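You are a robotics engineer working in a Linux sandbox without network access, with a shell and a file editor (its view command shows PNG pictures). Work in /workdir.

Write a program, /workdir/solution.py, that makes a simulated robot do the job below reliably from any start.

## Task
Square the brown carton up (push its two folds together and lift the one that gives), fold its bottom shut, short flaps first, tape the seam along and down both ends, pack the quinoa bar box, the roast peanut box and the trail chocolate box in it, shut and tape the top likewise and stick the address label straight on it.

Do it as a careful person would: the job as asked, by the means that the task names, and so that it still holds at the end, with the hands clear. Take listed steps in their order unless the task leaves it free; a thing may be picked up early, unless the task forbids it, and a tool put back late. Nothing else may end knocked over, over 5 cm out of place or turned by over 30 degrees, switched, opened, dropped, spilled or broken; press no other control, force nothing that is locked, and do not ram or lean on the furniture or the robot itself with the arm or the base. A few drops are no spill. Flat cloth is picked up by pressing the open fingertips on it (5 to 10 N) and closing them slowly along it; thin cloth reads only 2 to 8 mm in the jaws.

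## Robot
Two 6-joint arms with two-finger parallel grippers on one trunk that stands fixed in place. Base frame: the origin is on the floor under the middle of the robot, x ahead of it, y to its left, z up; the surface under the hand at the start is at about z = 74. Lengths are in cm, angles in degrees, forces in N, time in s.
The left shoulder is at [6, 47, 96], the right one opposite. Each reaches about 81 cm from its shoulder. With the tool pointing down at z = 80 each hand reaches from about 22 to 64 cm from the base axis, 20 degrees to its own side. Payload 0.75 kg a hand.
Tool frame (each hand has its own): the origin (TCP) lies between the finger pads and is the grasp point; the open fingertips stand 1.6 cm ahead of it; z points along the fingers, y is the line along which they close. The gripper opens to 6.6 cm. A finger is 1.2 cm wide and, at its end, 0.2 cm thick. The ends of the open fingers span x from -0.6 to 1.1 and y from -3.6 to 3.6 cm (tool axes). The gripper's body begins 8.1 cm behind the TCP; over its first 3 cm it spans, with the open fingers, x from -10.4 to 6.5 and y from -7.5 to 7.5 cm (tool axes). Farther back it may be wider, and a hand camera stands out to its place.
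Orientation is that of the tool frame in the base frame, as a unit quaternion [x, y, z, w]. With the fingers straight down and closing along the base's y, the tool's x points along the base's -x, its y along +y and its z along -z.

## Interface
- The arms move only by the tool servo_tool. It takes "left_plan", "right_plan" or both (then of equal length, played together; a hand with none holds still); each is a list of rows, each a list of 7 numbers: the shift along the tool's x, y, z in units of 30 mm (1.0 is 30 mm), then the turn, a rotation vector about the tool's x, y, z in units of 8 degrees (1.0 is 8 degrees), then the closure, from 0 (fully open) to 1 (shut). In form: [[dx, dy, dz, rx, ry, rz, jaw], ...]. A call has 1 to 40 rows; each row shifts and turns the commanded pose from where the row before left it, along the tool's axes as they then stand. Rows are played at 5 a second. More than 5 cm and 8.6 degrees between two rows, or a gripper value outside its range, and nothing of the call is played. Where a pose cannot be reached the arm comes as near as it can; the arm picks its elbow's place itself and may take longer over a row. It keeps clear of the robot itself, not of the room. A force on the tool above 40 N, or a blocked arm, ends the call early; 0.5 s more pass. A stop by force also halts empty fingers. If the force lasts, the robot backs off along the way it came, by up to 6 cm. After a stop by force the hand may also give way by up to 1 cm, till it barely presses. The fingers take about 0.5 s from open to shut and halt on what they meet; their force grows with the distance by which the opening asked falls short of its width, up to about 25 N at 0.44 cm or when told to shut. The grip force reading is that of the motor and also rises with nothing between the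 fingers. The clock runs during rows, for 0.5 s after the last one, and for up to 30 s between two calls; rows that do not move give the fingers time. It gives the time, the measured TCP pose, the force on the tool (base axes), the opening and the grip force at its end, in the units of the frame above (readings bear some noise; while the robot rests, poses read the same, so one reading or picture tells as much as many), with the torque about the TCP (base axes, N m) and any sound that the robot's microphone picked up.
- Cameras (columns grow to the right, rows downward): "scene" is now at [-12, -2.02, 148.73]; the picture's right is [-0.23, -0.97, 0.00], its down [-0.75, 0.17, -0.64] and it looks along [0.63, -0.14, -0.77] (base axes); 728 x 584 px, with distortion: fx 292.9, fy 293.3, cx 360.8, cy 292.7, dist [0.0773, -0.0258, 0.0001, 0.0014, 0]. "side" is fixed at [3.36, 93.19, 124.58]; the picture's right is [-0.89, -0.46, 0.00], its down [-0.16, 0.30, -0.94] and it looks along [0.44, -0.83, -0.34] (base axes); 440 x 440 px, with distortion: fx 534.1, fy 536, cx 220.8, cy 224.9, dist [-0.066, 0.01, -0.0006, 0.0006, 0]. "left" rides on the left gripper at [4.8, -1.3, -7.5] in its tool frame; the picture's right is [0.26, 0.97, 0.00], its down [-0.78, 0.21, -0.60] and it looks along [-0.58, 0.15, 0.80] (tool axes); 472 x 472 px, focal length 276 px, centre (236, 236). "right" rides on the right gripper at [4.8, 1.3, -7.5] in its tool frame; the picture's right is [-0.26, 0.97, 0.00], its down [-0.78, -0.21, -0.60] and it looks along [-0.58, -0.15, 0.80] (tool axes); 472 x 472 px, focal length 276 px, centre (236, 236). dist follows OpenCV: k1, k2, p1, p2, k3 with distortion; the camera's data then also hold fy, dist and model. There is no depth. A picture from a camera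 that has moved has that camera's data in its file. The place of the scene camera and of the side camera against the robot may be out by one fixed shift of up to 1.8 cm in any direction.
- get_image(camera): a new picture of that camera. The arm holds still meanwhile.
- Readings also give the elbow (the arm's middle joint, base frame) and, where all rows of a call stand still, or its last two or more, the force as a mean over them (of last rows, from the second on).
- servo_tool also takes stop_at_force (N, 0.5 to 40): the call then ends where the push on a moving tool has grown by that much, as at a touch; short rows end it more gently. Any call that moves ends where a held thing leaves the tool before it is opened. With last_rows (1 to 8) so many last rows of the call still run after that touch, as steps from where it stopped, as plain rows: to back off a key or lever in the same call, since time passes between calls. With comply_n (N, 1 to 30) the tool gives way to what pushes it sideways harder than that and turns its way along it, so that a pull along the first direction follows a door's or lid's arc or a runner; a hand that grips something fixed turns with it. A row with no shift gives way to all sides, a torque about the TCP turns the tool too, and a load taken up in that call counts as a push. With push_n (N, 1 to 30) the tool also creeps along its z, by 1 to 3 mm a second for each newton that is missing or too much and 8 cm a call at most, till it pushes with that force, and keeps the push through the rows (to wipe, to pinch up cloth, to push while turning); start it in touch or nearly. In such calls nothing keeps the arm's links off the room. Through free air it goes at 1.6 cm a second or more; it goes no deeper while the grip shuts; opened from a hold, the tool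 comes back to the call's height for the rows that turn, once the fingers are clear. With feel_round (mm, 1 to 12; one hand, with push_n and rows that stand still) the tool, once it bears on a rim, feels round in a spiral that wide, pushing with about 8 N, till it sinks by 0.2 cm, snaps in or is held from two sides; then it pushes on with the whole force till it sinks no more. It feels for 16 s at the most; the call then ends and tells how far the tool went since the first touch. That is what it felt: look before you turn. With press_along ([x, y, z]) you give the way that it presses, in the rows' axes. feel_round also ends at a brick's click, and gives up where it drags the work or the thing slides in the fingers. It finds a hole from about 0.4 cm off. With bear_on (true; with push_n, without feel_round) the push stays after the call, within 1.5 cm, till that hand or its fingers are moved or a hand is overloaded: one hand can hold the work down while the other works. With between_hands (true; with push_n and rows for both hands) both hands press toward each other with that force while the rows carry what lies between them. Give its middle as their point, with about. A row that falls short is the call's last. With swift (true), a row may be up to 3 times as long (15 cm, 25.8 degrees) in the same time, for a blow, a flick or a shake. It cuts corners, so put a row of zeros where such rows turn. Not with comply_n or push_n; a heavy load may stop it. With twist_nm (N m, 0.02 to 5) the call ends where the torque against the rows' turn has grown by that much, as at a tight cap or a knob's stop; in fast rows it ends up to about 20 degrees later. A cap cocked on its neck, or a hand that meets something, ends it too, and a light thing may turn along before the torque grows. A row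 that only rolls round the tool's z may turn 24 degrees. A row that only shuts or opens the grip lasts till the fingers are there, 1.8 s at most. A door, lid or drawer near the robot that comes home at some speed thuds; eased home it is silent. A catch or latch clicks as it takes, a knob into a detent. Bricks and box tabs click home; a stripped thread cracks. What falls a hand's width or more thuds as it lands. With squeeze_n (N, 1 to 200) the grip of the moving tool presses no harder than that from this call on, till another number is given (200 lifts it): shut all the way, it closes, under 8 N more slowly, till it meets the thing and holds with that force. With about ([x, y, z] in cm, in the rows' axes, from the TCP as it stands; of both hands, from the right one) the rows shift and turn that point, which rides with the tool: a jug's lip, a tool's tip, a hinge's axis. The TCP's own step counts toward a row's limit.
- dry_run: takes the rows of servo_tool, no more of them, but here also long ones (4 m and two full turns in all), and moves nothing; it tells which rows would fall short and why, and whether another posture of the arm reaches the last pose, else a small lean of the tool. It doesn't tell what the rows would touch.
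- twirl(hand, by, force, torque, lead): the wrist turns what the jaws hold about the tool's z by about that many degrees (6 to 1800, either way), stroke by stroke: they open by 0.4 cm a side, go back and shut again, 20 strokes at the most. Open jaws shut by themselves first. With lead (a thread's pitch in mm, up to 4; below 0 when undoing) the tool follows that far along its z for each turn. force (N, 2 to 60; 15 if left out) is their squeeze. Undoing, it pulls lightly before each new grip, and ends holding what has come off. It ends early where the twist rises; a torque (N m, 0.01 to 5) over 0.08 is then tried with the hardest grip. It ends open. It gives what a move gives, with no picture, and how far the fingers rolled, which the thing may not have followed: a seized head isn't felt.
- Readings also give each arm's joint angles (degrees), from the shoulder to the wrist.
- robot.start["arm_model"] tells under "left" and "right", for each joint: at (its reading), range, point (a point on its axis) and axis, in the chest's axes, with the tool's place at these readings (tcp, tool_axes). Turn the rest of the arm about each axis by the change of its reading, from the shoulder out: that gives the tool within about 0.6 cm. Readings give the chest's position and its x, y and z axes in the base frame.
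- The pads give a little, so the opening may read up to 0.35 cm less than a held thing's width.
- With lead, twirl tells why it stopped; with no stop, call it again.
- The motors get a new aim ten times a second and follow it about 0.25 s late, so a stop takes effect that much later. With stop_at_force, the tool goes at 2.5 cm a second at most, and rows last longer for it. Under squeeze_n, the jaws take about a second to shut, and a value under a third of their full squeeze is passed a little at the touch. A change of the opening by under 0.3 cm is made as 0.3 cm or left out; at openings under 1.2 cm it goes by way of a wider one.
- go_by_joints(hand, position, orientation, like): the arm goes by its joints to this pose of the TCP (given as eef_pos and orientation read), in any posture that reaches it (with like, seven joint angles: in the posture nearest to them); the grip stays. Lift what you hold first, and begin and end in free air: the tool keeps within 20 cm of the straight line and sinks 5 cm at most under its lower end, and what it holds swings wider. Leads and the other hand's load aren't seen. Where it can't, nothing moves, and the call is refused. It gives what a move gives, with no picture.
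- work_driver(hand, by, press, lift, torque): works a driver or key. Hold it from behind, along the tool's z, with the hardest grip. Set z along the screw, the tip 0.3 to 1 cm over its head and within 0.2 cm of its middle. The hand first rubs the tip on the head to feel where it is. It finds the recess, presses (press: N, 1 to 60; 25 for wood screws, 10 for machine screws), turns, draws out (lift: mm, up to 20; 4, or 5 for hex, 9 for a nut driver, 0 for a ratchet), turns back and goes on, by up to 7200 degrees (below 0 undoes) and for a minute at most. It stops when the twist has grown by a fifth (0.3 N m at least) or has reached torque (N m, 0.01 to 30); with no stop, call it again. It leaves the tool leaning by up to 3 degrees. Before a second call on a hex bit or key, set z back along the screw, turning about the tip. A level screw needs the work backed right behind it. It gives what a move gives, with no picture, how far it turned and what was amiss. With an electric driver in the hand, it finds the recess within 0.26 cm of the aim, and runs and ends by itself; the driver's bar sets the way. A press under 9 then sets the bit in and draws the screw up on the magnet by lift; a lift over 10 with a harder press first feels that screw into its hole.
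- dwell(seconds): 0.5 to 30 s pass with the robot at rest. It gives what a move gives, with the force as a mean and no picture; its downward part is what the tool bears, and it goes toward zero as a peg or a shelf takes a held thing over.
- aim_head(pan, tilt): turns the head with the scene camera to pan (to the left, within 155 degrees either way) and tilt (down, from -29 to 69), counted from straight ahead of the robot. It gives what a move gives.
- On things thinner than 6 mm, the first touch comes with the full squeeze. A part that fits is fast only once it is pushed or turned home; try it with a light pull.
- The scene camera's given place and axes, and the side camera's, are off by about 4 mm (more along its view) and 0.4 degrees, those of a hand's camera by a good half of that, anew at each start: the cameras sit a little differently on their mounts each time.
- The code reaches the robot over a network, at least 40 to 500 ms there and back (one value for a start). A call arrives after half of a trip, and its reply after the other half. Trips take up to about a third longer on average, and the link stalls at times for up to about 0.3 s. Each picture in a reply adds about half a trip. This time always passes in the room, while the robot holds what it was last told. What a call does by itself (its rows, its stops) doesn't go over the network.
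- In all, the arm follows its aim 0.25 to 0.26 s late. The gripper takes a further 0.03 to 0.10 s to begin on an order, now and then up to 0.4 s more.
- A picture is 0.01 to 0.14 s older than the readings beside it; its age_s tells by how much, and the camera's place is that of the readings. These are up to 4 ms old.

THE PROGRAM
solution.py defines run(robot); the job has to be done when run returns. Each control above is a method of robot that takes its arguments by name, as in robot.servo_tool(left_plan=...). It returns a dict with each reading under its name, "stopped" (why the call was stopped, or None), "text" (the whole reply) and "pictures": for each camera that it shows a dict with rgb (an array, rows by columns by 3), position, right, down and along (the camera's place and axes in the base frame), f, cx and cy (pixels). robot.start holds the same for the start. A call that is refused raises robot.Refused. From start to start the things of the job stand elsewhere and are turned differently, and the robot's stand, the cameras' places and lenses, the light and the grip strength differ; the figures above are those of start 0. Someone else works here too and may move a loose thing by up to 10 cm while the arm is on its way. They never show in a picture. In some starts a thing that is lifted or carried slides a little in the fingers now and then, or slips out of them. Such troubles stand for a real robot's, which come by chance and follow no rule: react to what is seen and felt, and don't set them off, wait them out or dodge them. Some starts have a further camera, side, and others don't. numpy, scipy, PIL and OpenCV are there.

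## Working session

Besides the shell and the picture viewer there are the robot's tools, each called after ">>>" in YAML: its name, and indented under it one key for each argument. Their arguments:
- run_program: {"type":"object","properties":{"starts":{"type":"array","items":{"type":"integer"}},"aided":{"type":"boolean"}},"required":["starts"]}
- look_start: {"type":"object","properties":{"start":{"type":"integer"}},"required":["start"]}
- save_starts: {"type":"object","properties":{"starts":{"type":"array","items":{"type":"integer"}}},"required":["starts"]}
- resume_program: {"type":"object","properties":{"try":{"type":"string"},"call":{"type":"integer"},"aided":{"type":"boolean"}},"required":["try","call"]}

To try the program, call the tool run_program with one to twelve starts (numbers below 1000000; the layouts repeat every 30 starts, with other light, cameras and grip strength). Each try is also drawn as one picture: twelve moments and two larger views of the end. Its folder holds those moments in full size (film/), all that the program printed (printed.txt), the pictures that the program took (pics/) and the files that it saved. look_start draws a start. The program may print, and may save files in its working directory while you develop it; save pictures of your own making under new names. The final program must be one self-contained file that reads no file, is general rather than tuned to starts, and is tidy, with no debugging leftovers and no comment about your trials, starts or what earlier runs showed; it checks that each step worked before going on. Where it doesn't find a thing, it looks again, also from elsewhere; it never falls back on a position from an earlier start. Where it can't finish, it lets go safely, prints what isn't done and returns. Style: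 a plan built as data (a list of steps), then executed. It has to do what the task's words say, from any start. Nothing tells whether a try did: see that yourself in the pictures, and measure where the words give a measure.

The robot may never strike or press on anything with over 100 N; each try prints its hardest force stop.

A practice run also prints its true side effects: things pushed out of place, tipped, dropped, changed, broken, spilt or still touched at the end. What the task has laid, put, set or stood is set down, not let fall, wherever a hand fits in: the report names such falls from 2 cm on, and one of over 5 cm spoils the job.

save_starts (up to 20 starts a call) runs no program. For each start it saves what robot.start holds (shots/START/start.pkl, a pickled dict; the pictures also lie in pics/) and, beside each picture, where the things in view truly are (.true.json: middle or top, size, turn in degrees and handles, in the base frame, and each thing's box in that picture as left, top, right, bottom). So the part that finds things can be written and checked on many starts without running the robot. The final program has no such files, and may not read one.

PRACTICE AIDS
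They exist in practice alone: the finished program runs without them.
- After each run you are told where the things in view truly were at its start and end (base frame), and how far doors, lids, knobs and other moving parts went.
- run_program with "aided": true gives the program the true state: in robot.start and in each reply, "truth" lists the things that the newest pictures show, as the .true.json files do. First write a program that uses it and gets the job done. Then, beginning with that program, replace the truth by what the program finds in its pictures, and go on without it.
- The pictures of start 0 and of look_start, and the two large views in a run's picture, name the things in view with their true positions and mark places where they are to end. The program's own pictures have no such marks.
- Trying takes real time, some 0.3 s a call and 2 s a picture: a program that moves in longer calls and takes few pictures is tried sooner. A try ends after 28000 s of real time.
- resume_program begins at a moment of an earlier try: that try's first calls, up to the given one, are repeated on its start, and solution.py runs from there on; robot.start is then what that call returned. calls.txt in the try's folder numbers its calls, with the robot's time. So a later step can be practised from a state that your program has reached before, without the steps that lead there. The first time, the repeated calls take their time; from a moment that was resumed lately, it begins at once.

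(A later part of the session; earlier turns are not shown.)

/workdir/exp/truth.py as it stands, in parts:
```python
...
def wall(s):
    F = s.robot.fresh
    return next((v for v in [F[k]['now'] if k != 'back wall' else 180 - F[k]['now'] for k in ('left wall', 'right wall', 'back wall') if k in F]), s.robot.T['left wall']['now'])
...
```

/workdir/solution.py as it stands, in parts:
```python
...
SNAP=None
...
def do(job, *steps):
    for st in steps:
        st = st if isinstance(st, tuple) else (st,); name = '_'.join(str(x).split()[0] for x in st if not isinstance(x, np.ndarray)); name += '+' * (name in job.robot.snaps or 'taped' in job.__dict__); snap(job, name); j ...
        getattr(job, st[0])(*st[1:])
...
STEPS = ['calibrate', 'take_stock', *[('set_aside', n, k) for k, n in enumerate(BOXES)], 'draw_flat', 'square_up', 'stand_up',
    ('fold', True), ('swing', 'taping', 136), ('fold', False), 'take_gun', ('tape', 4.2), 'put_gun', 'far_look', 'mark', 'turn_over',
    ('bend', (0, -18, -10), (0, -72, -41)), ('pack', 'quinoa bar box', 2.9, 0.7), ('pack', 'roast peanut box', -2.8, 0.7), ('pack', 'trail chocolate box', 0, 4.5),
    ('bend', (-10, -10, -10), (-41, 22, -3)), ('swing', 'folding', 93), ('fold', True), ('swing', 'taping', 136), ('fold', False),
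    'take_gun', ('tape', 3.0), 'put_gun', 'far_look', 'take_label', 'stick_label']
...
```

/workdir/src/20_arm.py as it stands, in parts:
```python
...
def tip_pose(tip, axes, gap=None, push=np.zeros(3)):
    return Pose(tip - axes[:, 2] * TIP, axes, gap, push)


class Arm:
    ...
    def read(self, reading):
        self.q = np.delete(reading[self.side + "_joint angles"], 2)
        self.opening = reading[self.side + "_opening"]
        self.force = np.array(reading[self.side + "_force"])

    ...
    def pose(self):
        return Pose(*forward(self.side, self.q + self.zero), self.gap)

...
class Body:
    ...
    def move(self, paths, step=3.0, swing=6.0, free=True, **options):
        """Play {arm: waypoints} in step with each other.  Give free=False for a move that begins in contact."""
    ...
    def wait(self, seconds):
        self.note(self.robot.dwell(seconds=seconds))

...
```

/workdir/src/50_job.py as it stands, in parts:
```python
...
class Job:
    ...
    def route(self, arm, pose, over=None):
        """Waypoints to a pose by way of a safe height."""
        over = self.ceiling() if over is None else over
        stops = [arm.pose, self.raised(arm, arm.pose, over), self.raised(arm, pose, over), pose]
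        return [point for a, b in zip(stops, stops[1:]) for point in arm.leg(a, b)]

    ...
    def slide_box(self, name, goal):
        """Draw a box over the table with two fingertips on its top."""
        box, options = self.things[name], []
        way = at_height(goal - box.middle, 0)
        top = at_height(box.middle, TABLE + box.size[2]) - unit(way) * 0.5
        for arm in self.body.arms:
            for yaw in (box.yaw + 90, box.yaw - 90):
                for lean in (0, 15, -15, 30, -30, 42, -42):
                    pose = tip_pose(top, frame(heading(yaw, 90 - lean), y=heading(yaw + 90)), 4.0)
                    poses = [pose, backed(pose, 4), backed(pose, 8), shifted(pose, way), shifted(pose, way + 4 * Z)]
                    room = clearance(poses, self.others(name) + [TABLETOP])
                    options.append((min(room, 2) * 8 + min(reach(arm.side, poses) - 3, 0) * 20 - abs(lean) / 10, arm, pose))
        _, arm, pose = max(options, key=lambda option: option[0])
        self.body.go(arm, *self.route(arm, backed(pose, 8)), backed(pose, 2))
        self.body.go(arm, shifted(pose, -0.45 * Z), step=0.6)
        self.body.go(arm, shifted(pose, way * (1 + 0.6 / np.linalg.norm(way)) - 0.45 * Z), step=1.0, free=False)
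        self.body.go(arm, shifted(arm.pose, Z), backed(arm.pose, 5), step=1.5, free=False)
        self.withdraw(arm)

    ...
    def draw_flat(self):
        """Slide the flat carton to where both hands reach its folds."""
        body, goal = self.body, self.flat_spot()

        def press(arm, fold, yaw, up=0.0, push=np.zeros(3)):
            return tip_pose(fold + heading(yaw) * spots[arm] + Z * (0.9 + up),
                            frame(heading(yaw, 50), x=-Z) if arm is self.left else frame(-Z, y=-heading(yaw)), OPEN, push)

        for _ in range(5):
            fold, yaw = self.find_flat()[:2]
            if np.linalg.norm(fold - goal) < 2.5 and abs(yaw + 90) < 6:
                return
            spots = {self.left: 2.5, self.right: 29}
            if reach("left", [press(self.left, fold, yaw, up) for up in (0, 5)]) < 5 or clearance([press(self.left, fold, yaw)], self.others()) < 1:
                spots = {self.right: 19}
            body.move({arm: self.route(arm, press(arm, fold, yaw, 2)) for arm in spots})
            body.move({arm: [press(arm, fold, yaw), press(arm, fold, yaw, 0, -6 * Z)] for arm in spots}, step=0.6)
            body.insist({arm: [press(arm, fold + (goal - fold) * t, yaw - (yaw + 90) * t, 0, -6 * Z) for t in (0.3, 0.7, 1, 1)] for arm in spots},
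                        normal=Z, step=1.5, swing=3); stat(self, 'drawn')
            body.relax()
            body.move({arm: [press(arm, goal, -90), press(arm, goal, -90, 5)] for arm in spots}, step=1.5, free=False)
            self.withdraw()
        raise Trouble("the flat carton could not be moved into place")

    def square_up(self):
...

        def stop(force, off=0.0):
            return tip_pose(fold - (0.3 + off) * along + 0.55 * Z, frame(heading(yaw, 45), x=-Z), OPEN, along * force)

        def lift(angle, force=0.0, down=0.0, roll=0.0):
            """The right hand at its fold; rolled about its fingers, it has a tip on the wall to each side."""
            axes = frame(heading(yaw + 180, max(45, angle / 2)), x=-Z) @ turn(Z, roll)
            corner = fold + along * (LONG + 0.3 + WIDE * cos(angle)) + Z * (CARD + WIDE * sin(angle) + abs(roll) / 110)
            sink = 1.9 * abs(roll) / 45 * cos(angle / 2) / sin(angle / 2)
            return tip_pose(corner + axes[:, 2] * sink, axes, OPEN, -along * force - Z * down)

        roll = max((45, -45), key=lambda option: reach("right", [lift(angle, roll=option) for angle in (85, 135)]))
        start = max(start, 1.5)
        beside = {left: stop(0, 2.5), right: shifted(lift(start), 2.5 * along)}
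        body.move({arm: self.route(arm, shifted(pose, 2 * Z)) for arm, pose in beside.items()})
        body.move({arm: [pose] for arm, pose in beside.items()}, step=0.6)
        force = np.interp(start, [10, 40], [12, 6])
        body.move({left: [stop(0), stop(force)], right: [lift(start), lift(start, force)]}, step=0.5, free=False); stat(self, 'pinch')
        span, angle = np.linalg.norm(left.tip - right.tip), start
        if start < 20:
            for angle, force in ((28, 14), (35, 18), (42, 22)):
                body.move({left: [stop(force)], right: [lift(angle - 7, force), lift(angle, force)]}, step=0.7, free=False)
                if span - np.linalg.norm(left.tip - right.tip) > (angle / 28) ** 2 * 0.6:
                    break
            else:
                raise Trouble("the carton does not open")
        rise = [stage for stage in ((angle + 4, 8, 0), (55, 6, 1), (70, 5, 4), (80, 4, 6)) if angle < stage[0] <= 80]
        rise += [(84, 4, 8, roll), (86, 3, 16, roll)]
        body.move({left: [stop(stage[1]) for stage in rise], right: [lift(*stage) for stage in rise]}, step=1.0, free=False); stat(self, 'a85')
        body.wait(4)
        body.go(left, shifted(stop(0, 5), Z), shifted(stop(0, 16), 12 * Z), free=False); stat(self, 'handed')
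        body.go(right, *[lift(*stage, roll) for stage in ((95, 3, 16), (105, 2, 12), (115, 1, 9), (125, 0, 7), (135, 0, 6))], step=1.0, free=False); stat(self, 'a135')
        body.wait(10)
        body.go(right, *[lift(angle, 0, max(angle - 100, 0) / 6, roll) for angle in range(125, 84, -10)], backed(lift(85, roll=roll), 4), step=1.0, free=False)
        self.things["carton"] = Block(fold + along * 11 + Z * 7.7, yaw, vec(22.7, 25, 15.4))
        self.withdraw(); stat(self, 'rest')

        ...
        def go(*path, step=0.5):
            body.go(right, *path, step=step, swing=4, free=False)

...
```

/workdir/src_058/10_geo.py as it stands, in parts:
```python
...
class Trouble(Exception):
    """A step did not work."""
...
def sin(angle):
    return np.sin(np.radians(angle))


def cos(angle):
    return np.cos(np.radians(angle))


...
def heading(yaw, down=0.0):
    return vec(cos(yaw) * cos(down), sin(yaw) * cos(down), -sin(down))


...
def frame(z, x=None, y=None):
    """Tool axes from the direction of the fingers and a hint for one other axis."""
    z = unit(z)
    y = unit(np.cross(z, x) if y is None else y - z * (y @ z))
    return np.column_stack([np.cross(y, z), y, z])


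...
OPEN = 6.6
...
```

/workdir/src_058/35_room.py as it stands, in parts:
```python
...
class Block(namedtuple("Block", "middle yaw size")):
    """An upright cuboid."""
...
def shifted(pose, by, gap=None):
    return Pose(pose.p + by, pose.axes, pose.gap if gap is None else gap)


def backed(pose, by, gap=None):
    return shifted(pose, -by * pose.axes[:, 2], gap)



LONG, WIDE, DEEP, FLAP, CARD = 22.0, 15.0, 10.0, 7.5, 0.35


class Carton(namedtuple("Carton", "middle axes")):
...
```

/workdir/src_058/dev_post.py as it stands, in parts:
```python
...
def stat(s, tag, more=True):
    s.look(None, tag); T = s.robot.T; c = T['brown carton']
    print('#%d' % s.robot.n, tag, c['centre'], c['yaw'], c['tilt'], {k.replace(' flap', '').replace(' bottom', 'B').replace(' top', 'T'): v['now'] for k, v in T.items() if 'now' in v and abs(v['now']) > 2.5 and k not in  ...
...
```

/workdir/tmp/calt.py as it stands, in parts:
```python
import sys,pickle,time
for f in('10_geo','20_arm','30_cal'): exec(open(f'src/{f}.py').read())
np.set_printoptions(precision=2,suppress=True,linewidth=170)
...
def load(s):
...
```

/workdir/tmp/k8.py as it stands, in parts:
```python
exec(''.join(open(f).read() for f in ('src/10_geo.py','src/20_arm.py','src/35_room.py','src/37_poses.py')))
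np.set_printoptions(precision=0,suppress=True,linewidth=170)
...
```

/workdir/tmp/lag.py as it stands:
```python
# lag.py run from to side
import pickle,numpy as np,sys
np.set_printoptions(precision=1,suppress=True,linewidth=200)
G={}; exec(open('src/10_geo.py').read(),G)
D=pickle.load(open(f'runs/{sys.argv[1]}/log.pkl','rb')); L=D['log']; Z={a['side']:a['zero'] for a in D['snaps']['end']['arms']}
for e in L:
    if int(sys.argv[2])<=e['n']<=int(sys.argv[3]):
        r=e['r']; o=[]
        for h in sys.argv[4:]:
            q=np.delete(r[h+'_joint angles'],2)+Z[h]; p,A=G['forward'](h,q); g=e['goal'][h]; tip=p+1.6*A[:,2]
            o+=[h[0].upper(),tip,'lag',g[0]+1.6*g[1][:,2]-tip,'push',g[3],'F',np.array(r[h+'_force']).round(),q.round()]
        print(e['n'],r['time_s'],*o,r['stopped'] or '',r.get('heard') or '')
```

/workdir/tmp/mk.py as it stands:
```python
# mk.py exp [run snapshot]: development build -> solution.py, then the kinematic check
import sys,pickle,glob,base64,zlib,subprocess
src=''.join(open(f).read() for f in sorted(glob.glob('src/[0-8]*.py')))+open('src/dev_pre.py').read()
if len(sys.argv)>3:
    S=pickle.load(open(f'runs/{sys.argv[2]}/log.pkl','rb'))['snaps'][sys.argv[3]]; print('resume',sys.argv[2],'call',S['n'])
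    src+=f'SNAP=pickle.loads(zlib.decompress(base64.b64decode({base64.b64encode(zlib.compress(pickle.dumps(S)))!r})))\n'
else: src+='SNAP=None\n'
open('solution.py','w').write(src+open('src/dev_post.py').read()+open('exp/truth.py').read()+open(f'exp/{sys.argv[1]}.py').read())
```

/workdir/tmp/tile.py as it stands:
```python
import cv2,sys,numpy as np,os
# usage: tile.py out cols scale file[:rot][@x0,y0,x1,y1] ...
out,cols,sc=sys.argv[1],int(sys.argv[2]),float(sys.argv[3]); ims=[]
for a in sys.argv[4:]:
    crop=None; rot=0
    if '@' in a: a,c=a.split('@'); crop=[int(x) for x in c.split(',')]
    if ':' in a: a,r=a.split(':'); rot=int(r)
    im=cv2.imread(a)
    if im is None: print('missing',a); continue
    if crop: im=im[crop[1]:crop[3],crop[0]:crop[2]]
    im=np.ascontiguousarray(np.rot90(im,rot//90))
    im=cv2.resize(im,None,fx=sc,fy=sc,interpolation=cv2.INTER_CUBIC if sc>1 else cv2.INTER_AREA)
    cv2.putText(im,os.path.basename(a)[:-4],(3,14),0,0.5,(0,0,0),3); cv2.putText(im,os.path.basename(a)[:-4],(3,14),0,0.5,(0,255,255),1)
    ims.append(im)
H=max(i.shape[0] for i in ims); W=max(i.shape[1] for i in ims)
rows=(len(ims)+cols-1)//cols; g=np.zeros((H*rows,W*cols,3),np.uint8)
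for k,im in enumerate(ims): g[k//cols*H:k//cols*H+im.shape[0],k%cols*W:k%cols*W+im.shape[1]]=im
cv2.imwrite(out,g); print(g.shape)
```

>>> run_program:
  starts: [0]
  aided: true

```text
start 0: the program ran to its end; ended at 285 s after 126 calls; force stops 0; side effects: none; picture: runs/059_start0/film.png
truly, at the start (base frame, cm): brown carton middle [43.7, -30.6, 74.2], turned -99.0 degrees; quinoa bar box middle [35.8, -8.7, 75.9], turned -24.0 degrees; brown carton inside top [39.3, -29.9, 81.8], turned -99.0 degrees; roast peanut box middle [36.1, 1.1, 76.0], turned 1.0 degrees; trail chocolate box middle [47.6, -3.7, 75.5], turned -84.0 degrees; address label middle [59.8, -2.3, 81.5], turned -124.0 degrees; brown carton left bottom flap middle [35.9, -25.8, 74.8], turned to 0.0 degrees (shut 90.0, open 0.0); brown carton front bottom flap middle [35.0, -29.2, 74.2], turned to 0.0 degrees (shut 90.0, open 0.0); brown carton left wall middle [44.3, -27.1, 74.8], turned to 2.0 degrees (shut 90.0, open 0.0); brown carton back bottom flap middle [32.7, -44.0, 75.1], turned to 0.0 degrees (shut 90.0, open 0.0); brown carton back wall middle [41.4, -45.4, 75.1], turned to 178.0 degrees (shut 90.0, open 0.0); brown carton left top flap middle [52.7, -28.4, 74.8], turned to 0.0 degrees (shut 90.0, open 0.0); brown carton front top flap middle [52.5, -31.9, 74.2], turned to 0.0 degrees (shut 90.0, open 0.0); brown carton back top flap middle [50.2, -46.7, 75.1], turned to 0.0 degrees (shut 90.0, open 0.0)
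truly, at the end (base frame, cm): brown carton middle [36.6, -10.3, 74.2], turned -87.0 degrees; quinoa bar box middle [40.7, 17.8, 75.9], turned -90.0 degrees; brown carton inside top [32.2, -10.5, 81.8], turned -87.0 degrees; roast peanut box middle [31.3, 17.8, 76.0], turned -90.0 degrees; trail chocolate box middle [50.2, 18.0, 75.5], turned -90.0 degrees; address label middle [59.8, -2.3, 81.5], turned -124.0 degrees; red tape gun middle [52.6, -70.8, 76.9], turned -12.0 degrees; brown carton right wall middle [37.6, -28.8, 74.4], turned to 2.0 degrees (shut 90.0, open 0.0)
truly, parts that move: brown carton left bottom flap turns from 90 (shut) to 0 (open) degrees: 0 at the start, 0 to 0 on the way, 0 at the end; brown carton front bottom flap turns from 90 (shut) to 0 (open) degrees: 0 at the start, 0 to 0.1 on the way, 0.1 at the end; brown carton left wall turns from 90 (shut) to 0 (open) degrees: 2 at the start, 2 to 2 on the way, 2 at the end; brown carton back bottom flap turns from 90 (shut) to 0 (open) degrees: 0 at the start, 0 to 0 on the way, 0 at the end; brown carton back wall turns from 90 (shut) to 0 (open) degrees: 178 at the start, 178 to 178 on the way, 178 at the end; brown carton left top flap turns from 90 (shut) to 0 (open) degrees: 0 at the start, 0 to 0 on the way, 0 at the end; brown carton front top flap turns from 90 (shut) to 0 (open) degrees: 0 at the start, 0 to 0 on the way, 0 at the end; brown carton back top flap turns from 90 (shut) to 0 (open) degrees: 0 at the start, 0 to 0 on the way, 0 at the end
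-- calibrate from call 0
-- take_stock from call 28
-- set_aside_roast_0 from call 28
-- set_aside_quinoa_1 from call 39
-- set_aside_trail_2 from call 50
-- draw_flat from call 67
flat [43.7, -30.6, 74.2] -99.0
#75 drawn [38.4, -17.6, 74.2] -103.0 0 {} L tip[ 29.8  44.  102.5] lag[ 0.2  0.  -0.1] F[ 3. -1.  0.] R tip[ 35.5 -24.4  75.3] lag[-0.5  0.4 -0.4] F[ 4. -8. 17.]
flat [38.4, -17.4, 74.2] -104.0
#85 drawn [37.7, -16.5, 74.2] -105.0 0 {} L tip[ 29.8  44.  102.5] lag[ 0.2  0.  -0.1] F[ 4. -0.  1.] R tip[ 34.7 -23.8  75.4] lag[ 0.3 -0.2 -0.5] F[ 1. -0. 10.]
flat [37.7, -16.4, 74.2] -105.0
#95 drawn [37.7, -16.4, 74.3] -104.0 1 {} L tip[ 29.8  44.  102.5] lag[ 0.2  0.  -0.1] F[ 3. -1.  1.] R tip[ 35.  -23.9  75.4] lag[ 0.  -0.1 -0.5] F[-0.  2. 11.]
flat [37.7, -16.4, 74.2] -104.0
#105 drawn [35.2, -15.7, 74.2] -90.0 0 {} L tip[35.5 -7.1 75.5] lag[-0.5 -0.4 -0.6] F[ 5. -1.  8.] R tip[ 35.2 -33.9  75.3] lag[-0.2 -0.1 -0.4] F[-1.  1. 19.]
flat [35.2, -15.8, 74.2] -90.0
-- square_up from call 108
flat [35.2, -15.8, 74.2] -90.0
#113 pinch [35.2, -15.5, 74.2] -90.0 0 {} L tip[35.1 -5.  75. ] lag[ 0.1  0.5 -0.4] F[-1. 11. -0.] R tip[ 35.  -41.9  74.8] lag[ 0.2 -0.2  0. ] F[  1. -10.  -0.]
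#116 a85 [34.8, -16.0, 74.2] -88.0 0 {} L tip[33.3 -6.2 75.4] lag[ 1.9  1.7 -0.8] F[-0. -5.  9.] R tip[ 34.2 -26.7  87.1] lag[ 1.  -0.   1.2] F[2. 0. 2.]
#119 handed [36.6, -10.3, 74.2] -87.0 0 {} L tip[35.2 11.5 86.4] lag[-0.  -0.   0.2] F[ 2. -2. -2.] R tip[ 34.1 -26.7  87. ] lag[1.1 0.  1.2] F[ 1. -0.  1.]
#121 a135 [36.6, -10.3, 74.2] -87.0 0 {} L tip[35.1 11.6 86.3] lag[ 0.1 -0.1  0.2] F[ 2. -3. -2.] R tip[ 35.1 -16.5  84.1] lag[0.1 0.3 0.6] F[-2. -1.  1.]
#125 rest [36.6, -10.3, 74.2] -87.0 0 {} L tip[ 30.1  44.  102.7] lag[-0.1 -0.  -0.3] F[ 2.  0. -1.] R tip[ 30.  -62.1 102.2] lag[0.  0.1 0.2] F[-2.  1. -1.]
-- stand_up from call 125
>> #126 AssertionError() [('stand_up', 776), ('find_carton', 1126)] assert 'FAKE' in globals() or 72 < wall(s) < 108 L tip[ 30.1  44.  102.7] lag[-0.1 -0.  -0.3] F[ 2.  0. -1.] R tip[ 30.  -62.1 102.2] lag[0.  0.1 0.2] F[-2.  1. -1.]
end at call 126 stand_up
```

```bash
cd /workdir; python3 tmp/lag.py 059_start0 109 118 left right; python3 tmp/tile.py tmp/t.png 2 2 runs/059_start0/113spinch.png@200,180,560,440 runs/059_start0/116sa85.png@200,180,560,440 runs/059_start0/075sdrawn.png@200,180,560,440 runs/059_start0/105sdrawn.png@200,180,560,440
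```

```text
110 239.2 L [35.3 -2.1 76.5] lag [-0.1  0.1  0. ] push [0. 0. 0.] F [-2.  2.  1.] [  49.   43.   96.   81.   28. -111.] R [ 35.3 -44.6  76.8] lag [-0.1  0.   0.1] push [0. 0. 0.] F [-2.  1.  2.] [ -24.   29.  127.   50.   58. -154.]  
111 240.7 L [35.3 -2.2 74.8] lag [-0.1  0.2 -0.2] push [0. 0. 0.] F [-2.  3.  5.] [  49.   45.   95.   85.   28. -116.] R [ 35.3 -44.6  74.8] lag [-0.1 -0.   0.1] push [0. 0. 0.] F [-2.  1.  2.] [ -24.   33.  126.   51.   56. -157.]  
112 243.2 L [35.1 -5.  75. ] lag [ 0.1  0.5 -0.4] push [  0. -12.   0.] F [-1. 11. -0.] [  52.   47.   89.   80.   27. -109.] R [ 35.  -41.9  74.8] lag [ 0.2 -0.2  0. ] push [-0. 12.  0.] F [  1. -10.  -0.] [ -19.   32.  129.   56.   54. -157.]  
114 246.3 L [33.1 -6.7 75.6] lag [ 2.1  2.2 -1. ] push [  0. -14.   0.] F [ 1. -1. -3.] [  54.   47.   88.   81.   27. -109.] R [ 34.5 -38.6  81.5] lag [ 0.7 -1.8 -0.1] push [-0. 14.  0.] F [ 2. -1. -4.] [ -13.   19.  132.   53.   60. -146.]  
115 252.2 L [33.3 -6.2 75.4] lag [ 1.9  1.7 -0.8] push [ 0. -3.  0.] F [-0. -5.  9.] [  54.   47.   89.   81.   27. -111.] R [ 34.2 -26.7  87.1] lag [ 1.  -0.   1.2] push [ -0.   3. -16.] F [2. 0. 2.] [ 10.   7. 131.  59.  53. -77.]  
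117 257.0 L [33.3 -6.2 75.4] lag [ 1.9  1.7 -0.8] push [ 0. -3.  0.] F [-1. -6.  9.] [  54.   47.   89.   81.   27. -111.] R [ 34.1 -26.7  87. ] lag [1.1 0.  1.2] push [ -0.   3. -16.] F [ 0. -0.  2.] [ 10.   7. 132.  59.  53. -77.]  
118 259.2 L [35.2 11.5 86.4] lag [-0.  -0.   0.2] push [0. 0. 0.] F [ 2. -2. -2.] [  35.   17.  118.   70.   38. -111.] R [ 34.1 -26.7  87. ] lag [1.1 0.  1.2] push [ -0.   3. -16.] F [ 1. -0.  1.] [ 10.   7. 132.  59.  53. -77.]  
(1040, 1440, 3)
```

View /workdir/tmp/t.png

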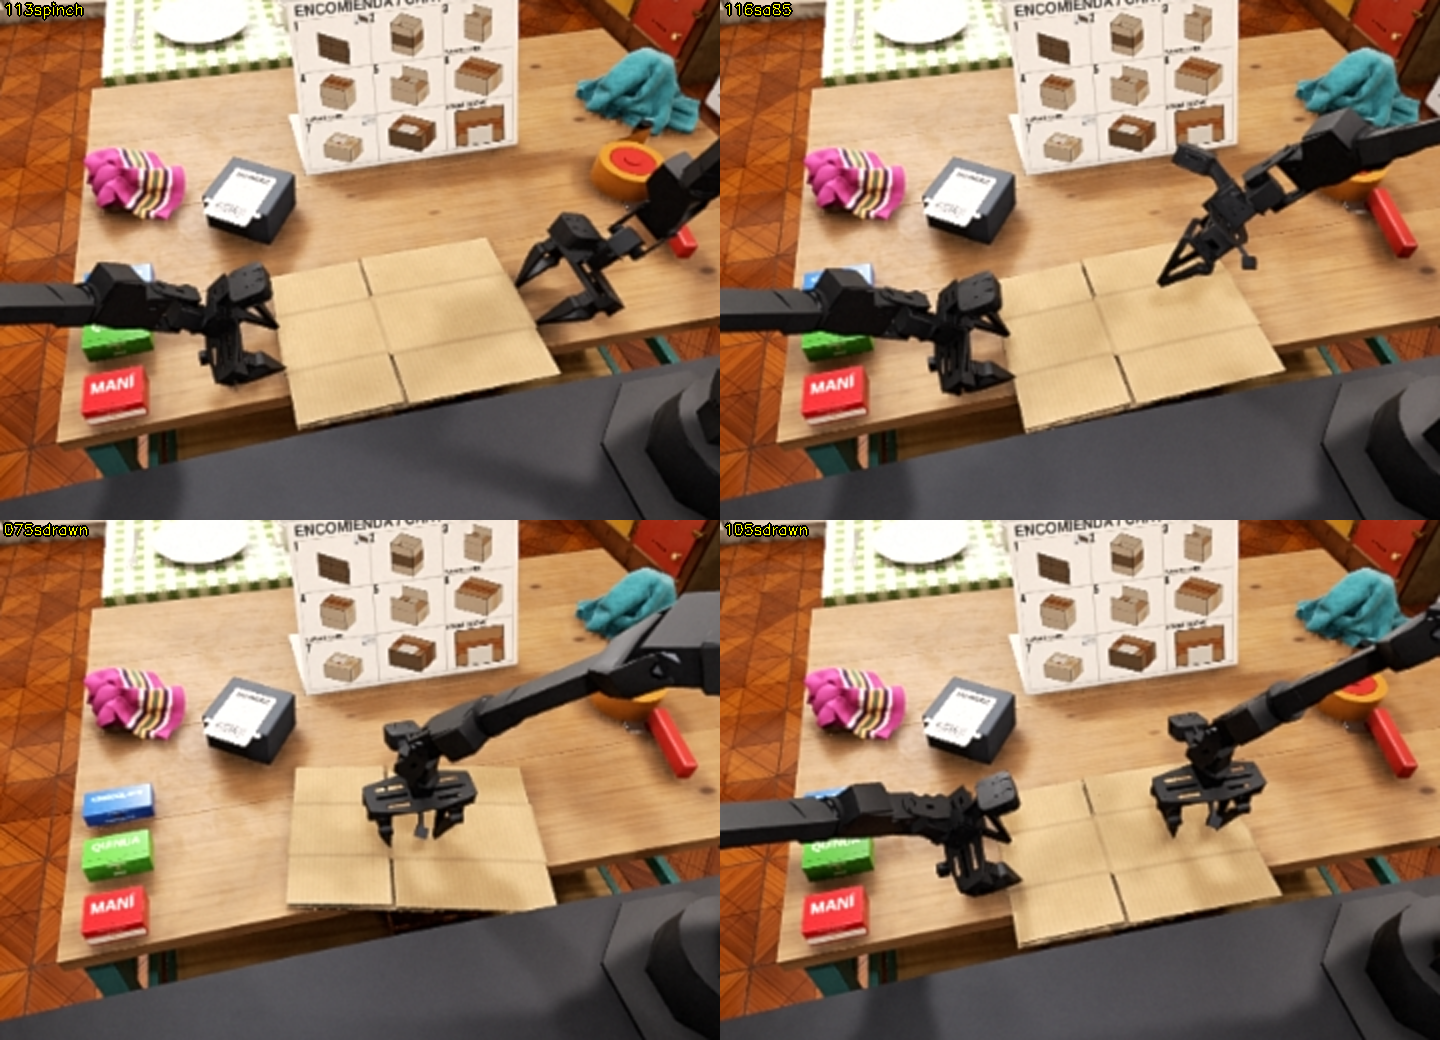

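```bash
cd /workdir && python3 - <<'E'
s=open('src/50_job.py').read()
a=s.index('        def stop(force, off=0.0):'); b=s.index('        self.things["carton"] = Block(fold + along * 11')
s=s[:a]+'''        def stop(force, off=0.0):
            return tip_pose(fold - (0.3 + off) * along + 0.55 * Z, frame(heading(yaw, 45), x=-Z), OPEN, force * (along - 0.7 * Z))

        def lift(angle, force=0.0, down=0.0):
            """The right hand with one finger's pad against its fold and the other fingertip over the upper wall."""
            pitch, deep = np.interp(angle, [2, 28, 55], [74, 81, 75]), np.interp(angle, [35, 70], [1.1, 1.7])
            axes, slope = frame(heading(yaw + 180, pitch), y=-along), max(angle, pitch)
            corner = fold + along * (LONG + CARD + SPAN * cos(angle)) + Z * (CARD + SPAN * sin(angle) + CARD * cos(angle))
            pad = corner - deep * (Z + along * cos(slope) / sin(slope))
            return tip_pose(pad + axes[:, 1] * OPEN / 2, axes, OPEN, -along * force - Z * down)

        start = max(start, 2.0)
        beside = {left: stop(0, 2.5), right: shifted(lift(start), 2 * along)}
        body.move({arm: self.route(arm, shifted(pose, 2 * Z)) for arm, pose in beside.items()})
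        body.move({arm: [pose._replace(push=-2 * Z * (start < 8))] for arm, pose in beside.items()}, step=0.6)
        force = np.interp(start, [10, 40], [12, 6])
        body.move({left: [stop(2), stop(force)], right: [lift(start, 0, 2), lift(start, force)]}, step=0.5, free=False); stat(self, 'pinch')
        span, angle = np.linalg.norm(left.tip - right.tip), start
        if start < 20:
            for angle, force in ((28, 14), (35, 18), (42, 22)):
                body.move({left: [stop(force)], right: [lift(angle - 7, force), lift(angle, force)]}, step=0.7, free=False)
                stat(self, f'a{angle}'); print(span - np.linalg.norm(left.tip - right.tip))
                if span - np.linalg.norm(left.tip - right.tip) > (angle / 28) ** 2 * 0.6:
                    break
            else:
                raise Trouble("the carton does not open")
        rise = [stage for stage in ((angle + 4, 8, 0), (55, 6, 1), (70, 5, 4), (80, 4, 6)) if angle < stage[0] <= 80] + [(86, 3, 16)]
        body.move({left: [stop(stage[1]) for stage in rise], right: [lift(*stage) for stage in rise]}, step=1.0, free=False); stat(self, 'a85')
        body.wait(4)
        body.go(left, shifted(stop(0, 5), Z), shifted(stop(0, 16), 12 * Z), free=False); stat(self, 'handed')
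        body.go(right, *[lift(*stage) for stage in ((95, 3, 16), (105, 2, 12), (115, 1, 9), (125, 0, 7), (135, 0, 6))], step=1.0, free=False); stat(self, 'a135')
        body.wait(10)
        body.go(right, *[lift(angle, 0, max(angle - 100, 0) / 6) for angle in range(125, 84, -10)], backed(lift(85), 4), step=1.0, free=False)
'''+s[b:]
s=s.replace('''            return tip_pose(fold + heading(yaw) * spots[arm] + Z * (0.9 + up),
                            frame(heading(yaw, 50), x=-Z) if arm is self.left else frame(-Z, y=-heading(yaw)), OPEN, push)
''','''            axes, gap = (frame(heading(-70, 45), x=-Z), 0.0) if arm is self.left else (frame(-Z, y=-heading(yaw)), OPEN)
            return tip_pose(fold + heading(yaw) * spots[arm] + Z * (1.2 + up), axes, gap, push)
''').replace("spots = {self.left: 2.5, self.right: 29}","spots = {self.left: 2, self.right: 29}").replace("for up in (0, 5)]) < 5 or","for up in (0, 5)]) < 2 or")
open('src/50_job.py','w').write(s)
s=open('src/35_room.py').read()
s=s.replace("LONG, WIDE, DEEP, FLAP, CARD = 22.0, 15.0, 10.0, 7.5, 0.35\n","LONG, WIDE, DEEP, FLAP, CARD = 22.0, 15.0, 10.0, 7.5, 0.35\nSPAN = WIDE + CARD\n")
open('src/35_room.py','w').write(s)
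G={}; exec(''.join(open(f'src/{f}.py').read() for f in ('10_geo','20_arm','35_room')),G)
from numpy import array
for x,y in ((41,-6),(43,-6),(45,-6),(41,-10),(37,-10),(47,-2)):
    print(x,y,[round(G['reach']('left',[G['tip_pose'](array([x,y-2,75.2+u]),G['frame'](G['heading'](h,p),x=-G['Z'])) for u in (0,5)])) for h in (-90,-70,-55) for p in (35,45)])
E
python3 tmp/mk.py all 059_start0 square_up && python3 tmp/fake.py | tail -3
```

```text
41 -6 [10, 10, 7, 5, -2, -3]
43 -6 [7, 8, 8, 7, -9, -2]
45 -6 [5, 5, 9, 10, -12, 1]
41 -10 [4, 4, 4, 8, -3, 4]
37 -10 [9, 9, 2, 3, 1, 2]
47 -2 [7, 8, 13, 11, 0, -2]
resume 059_start0 call 108
-- stick_label+ from call 622 kinematics ok
    {('square_up', 'left', 'table'): -0.0, ('square_up', 'right', 'table'): 0.1}
```

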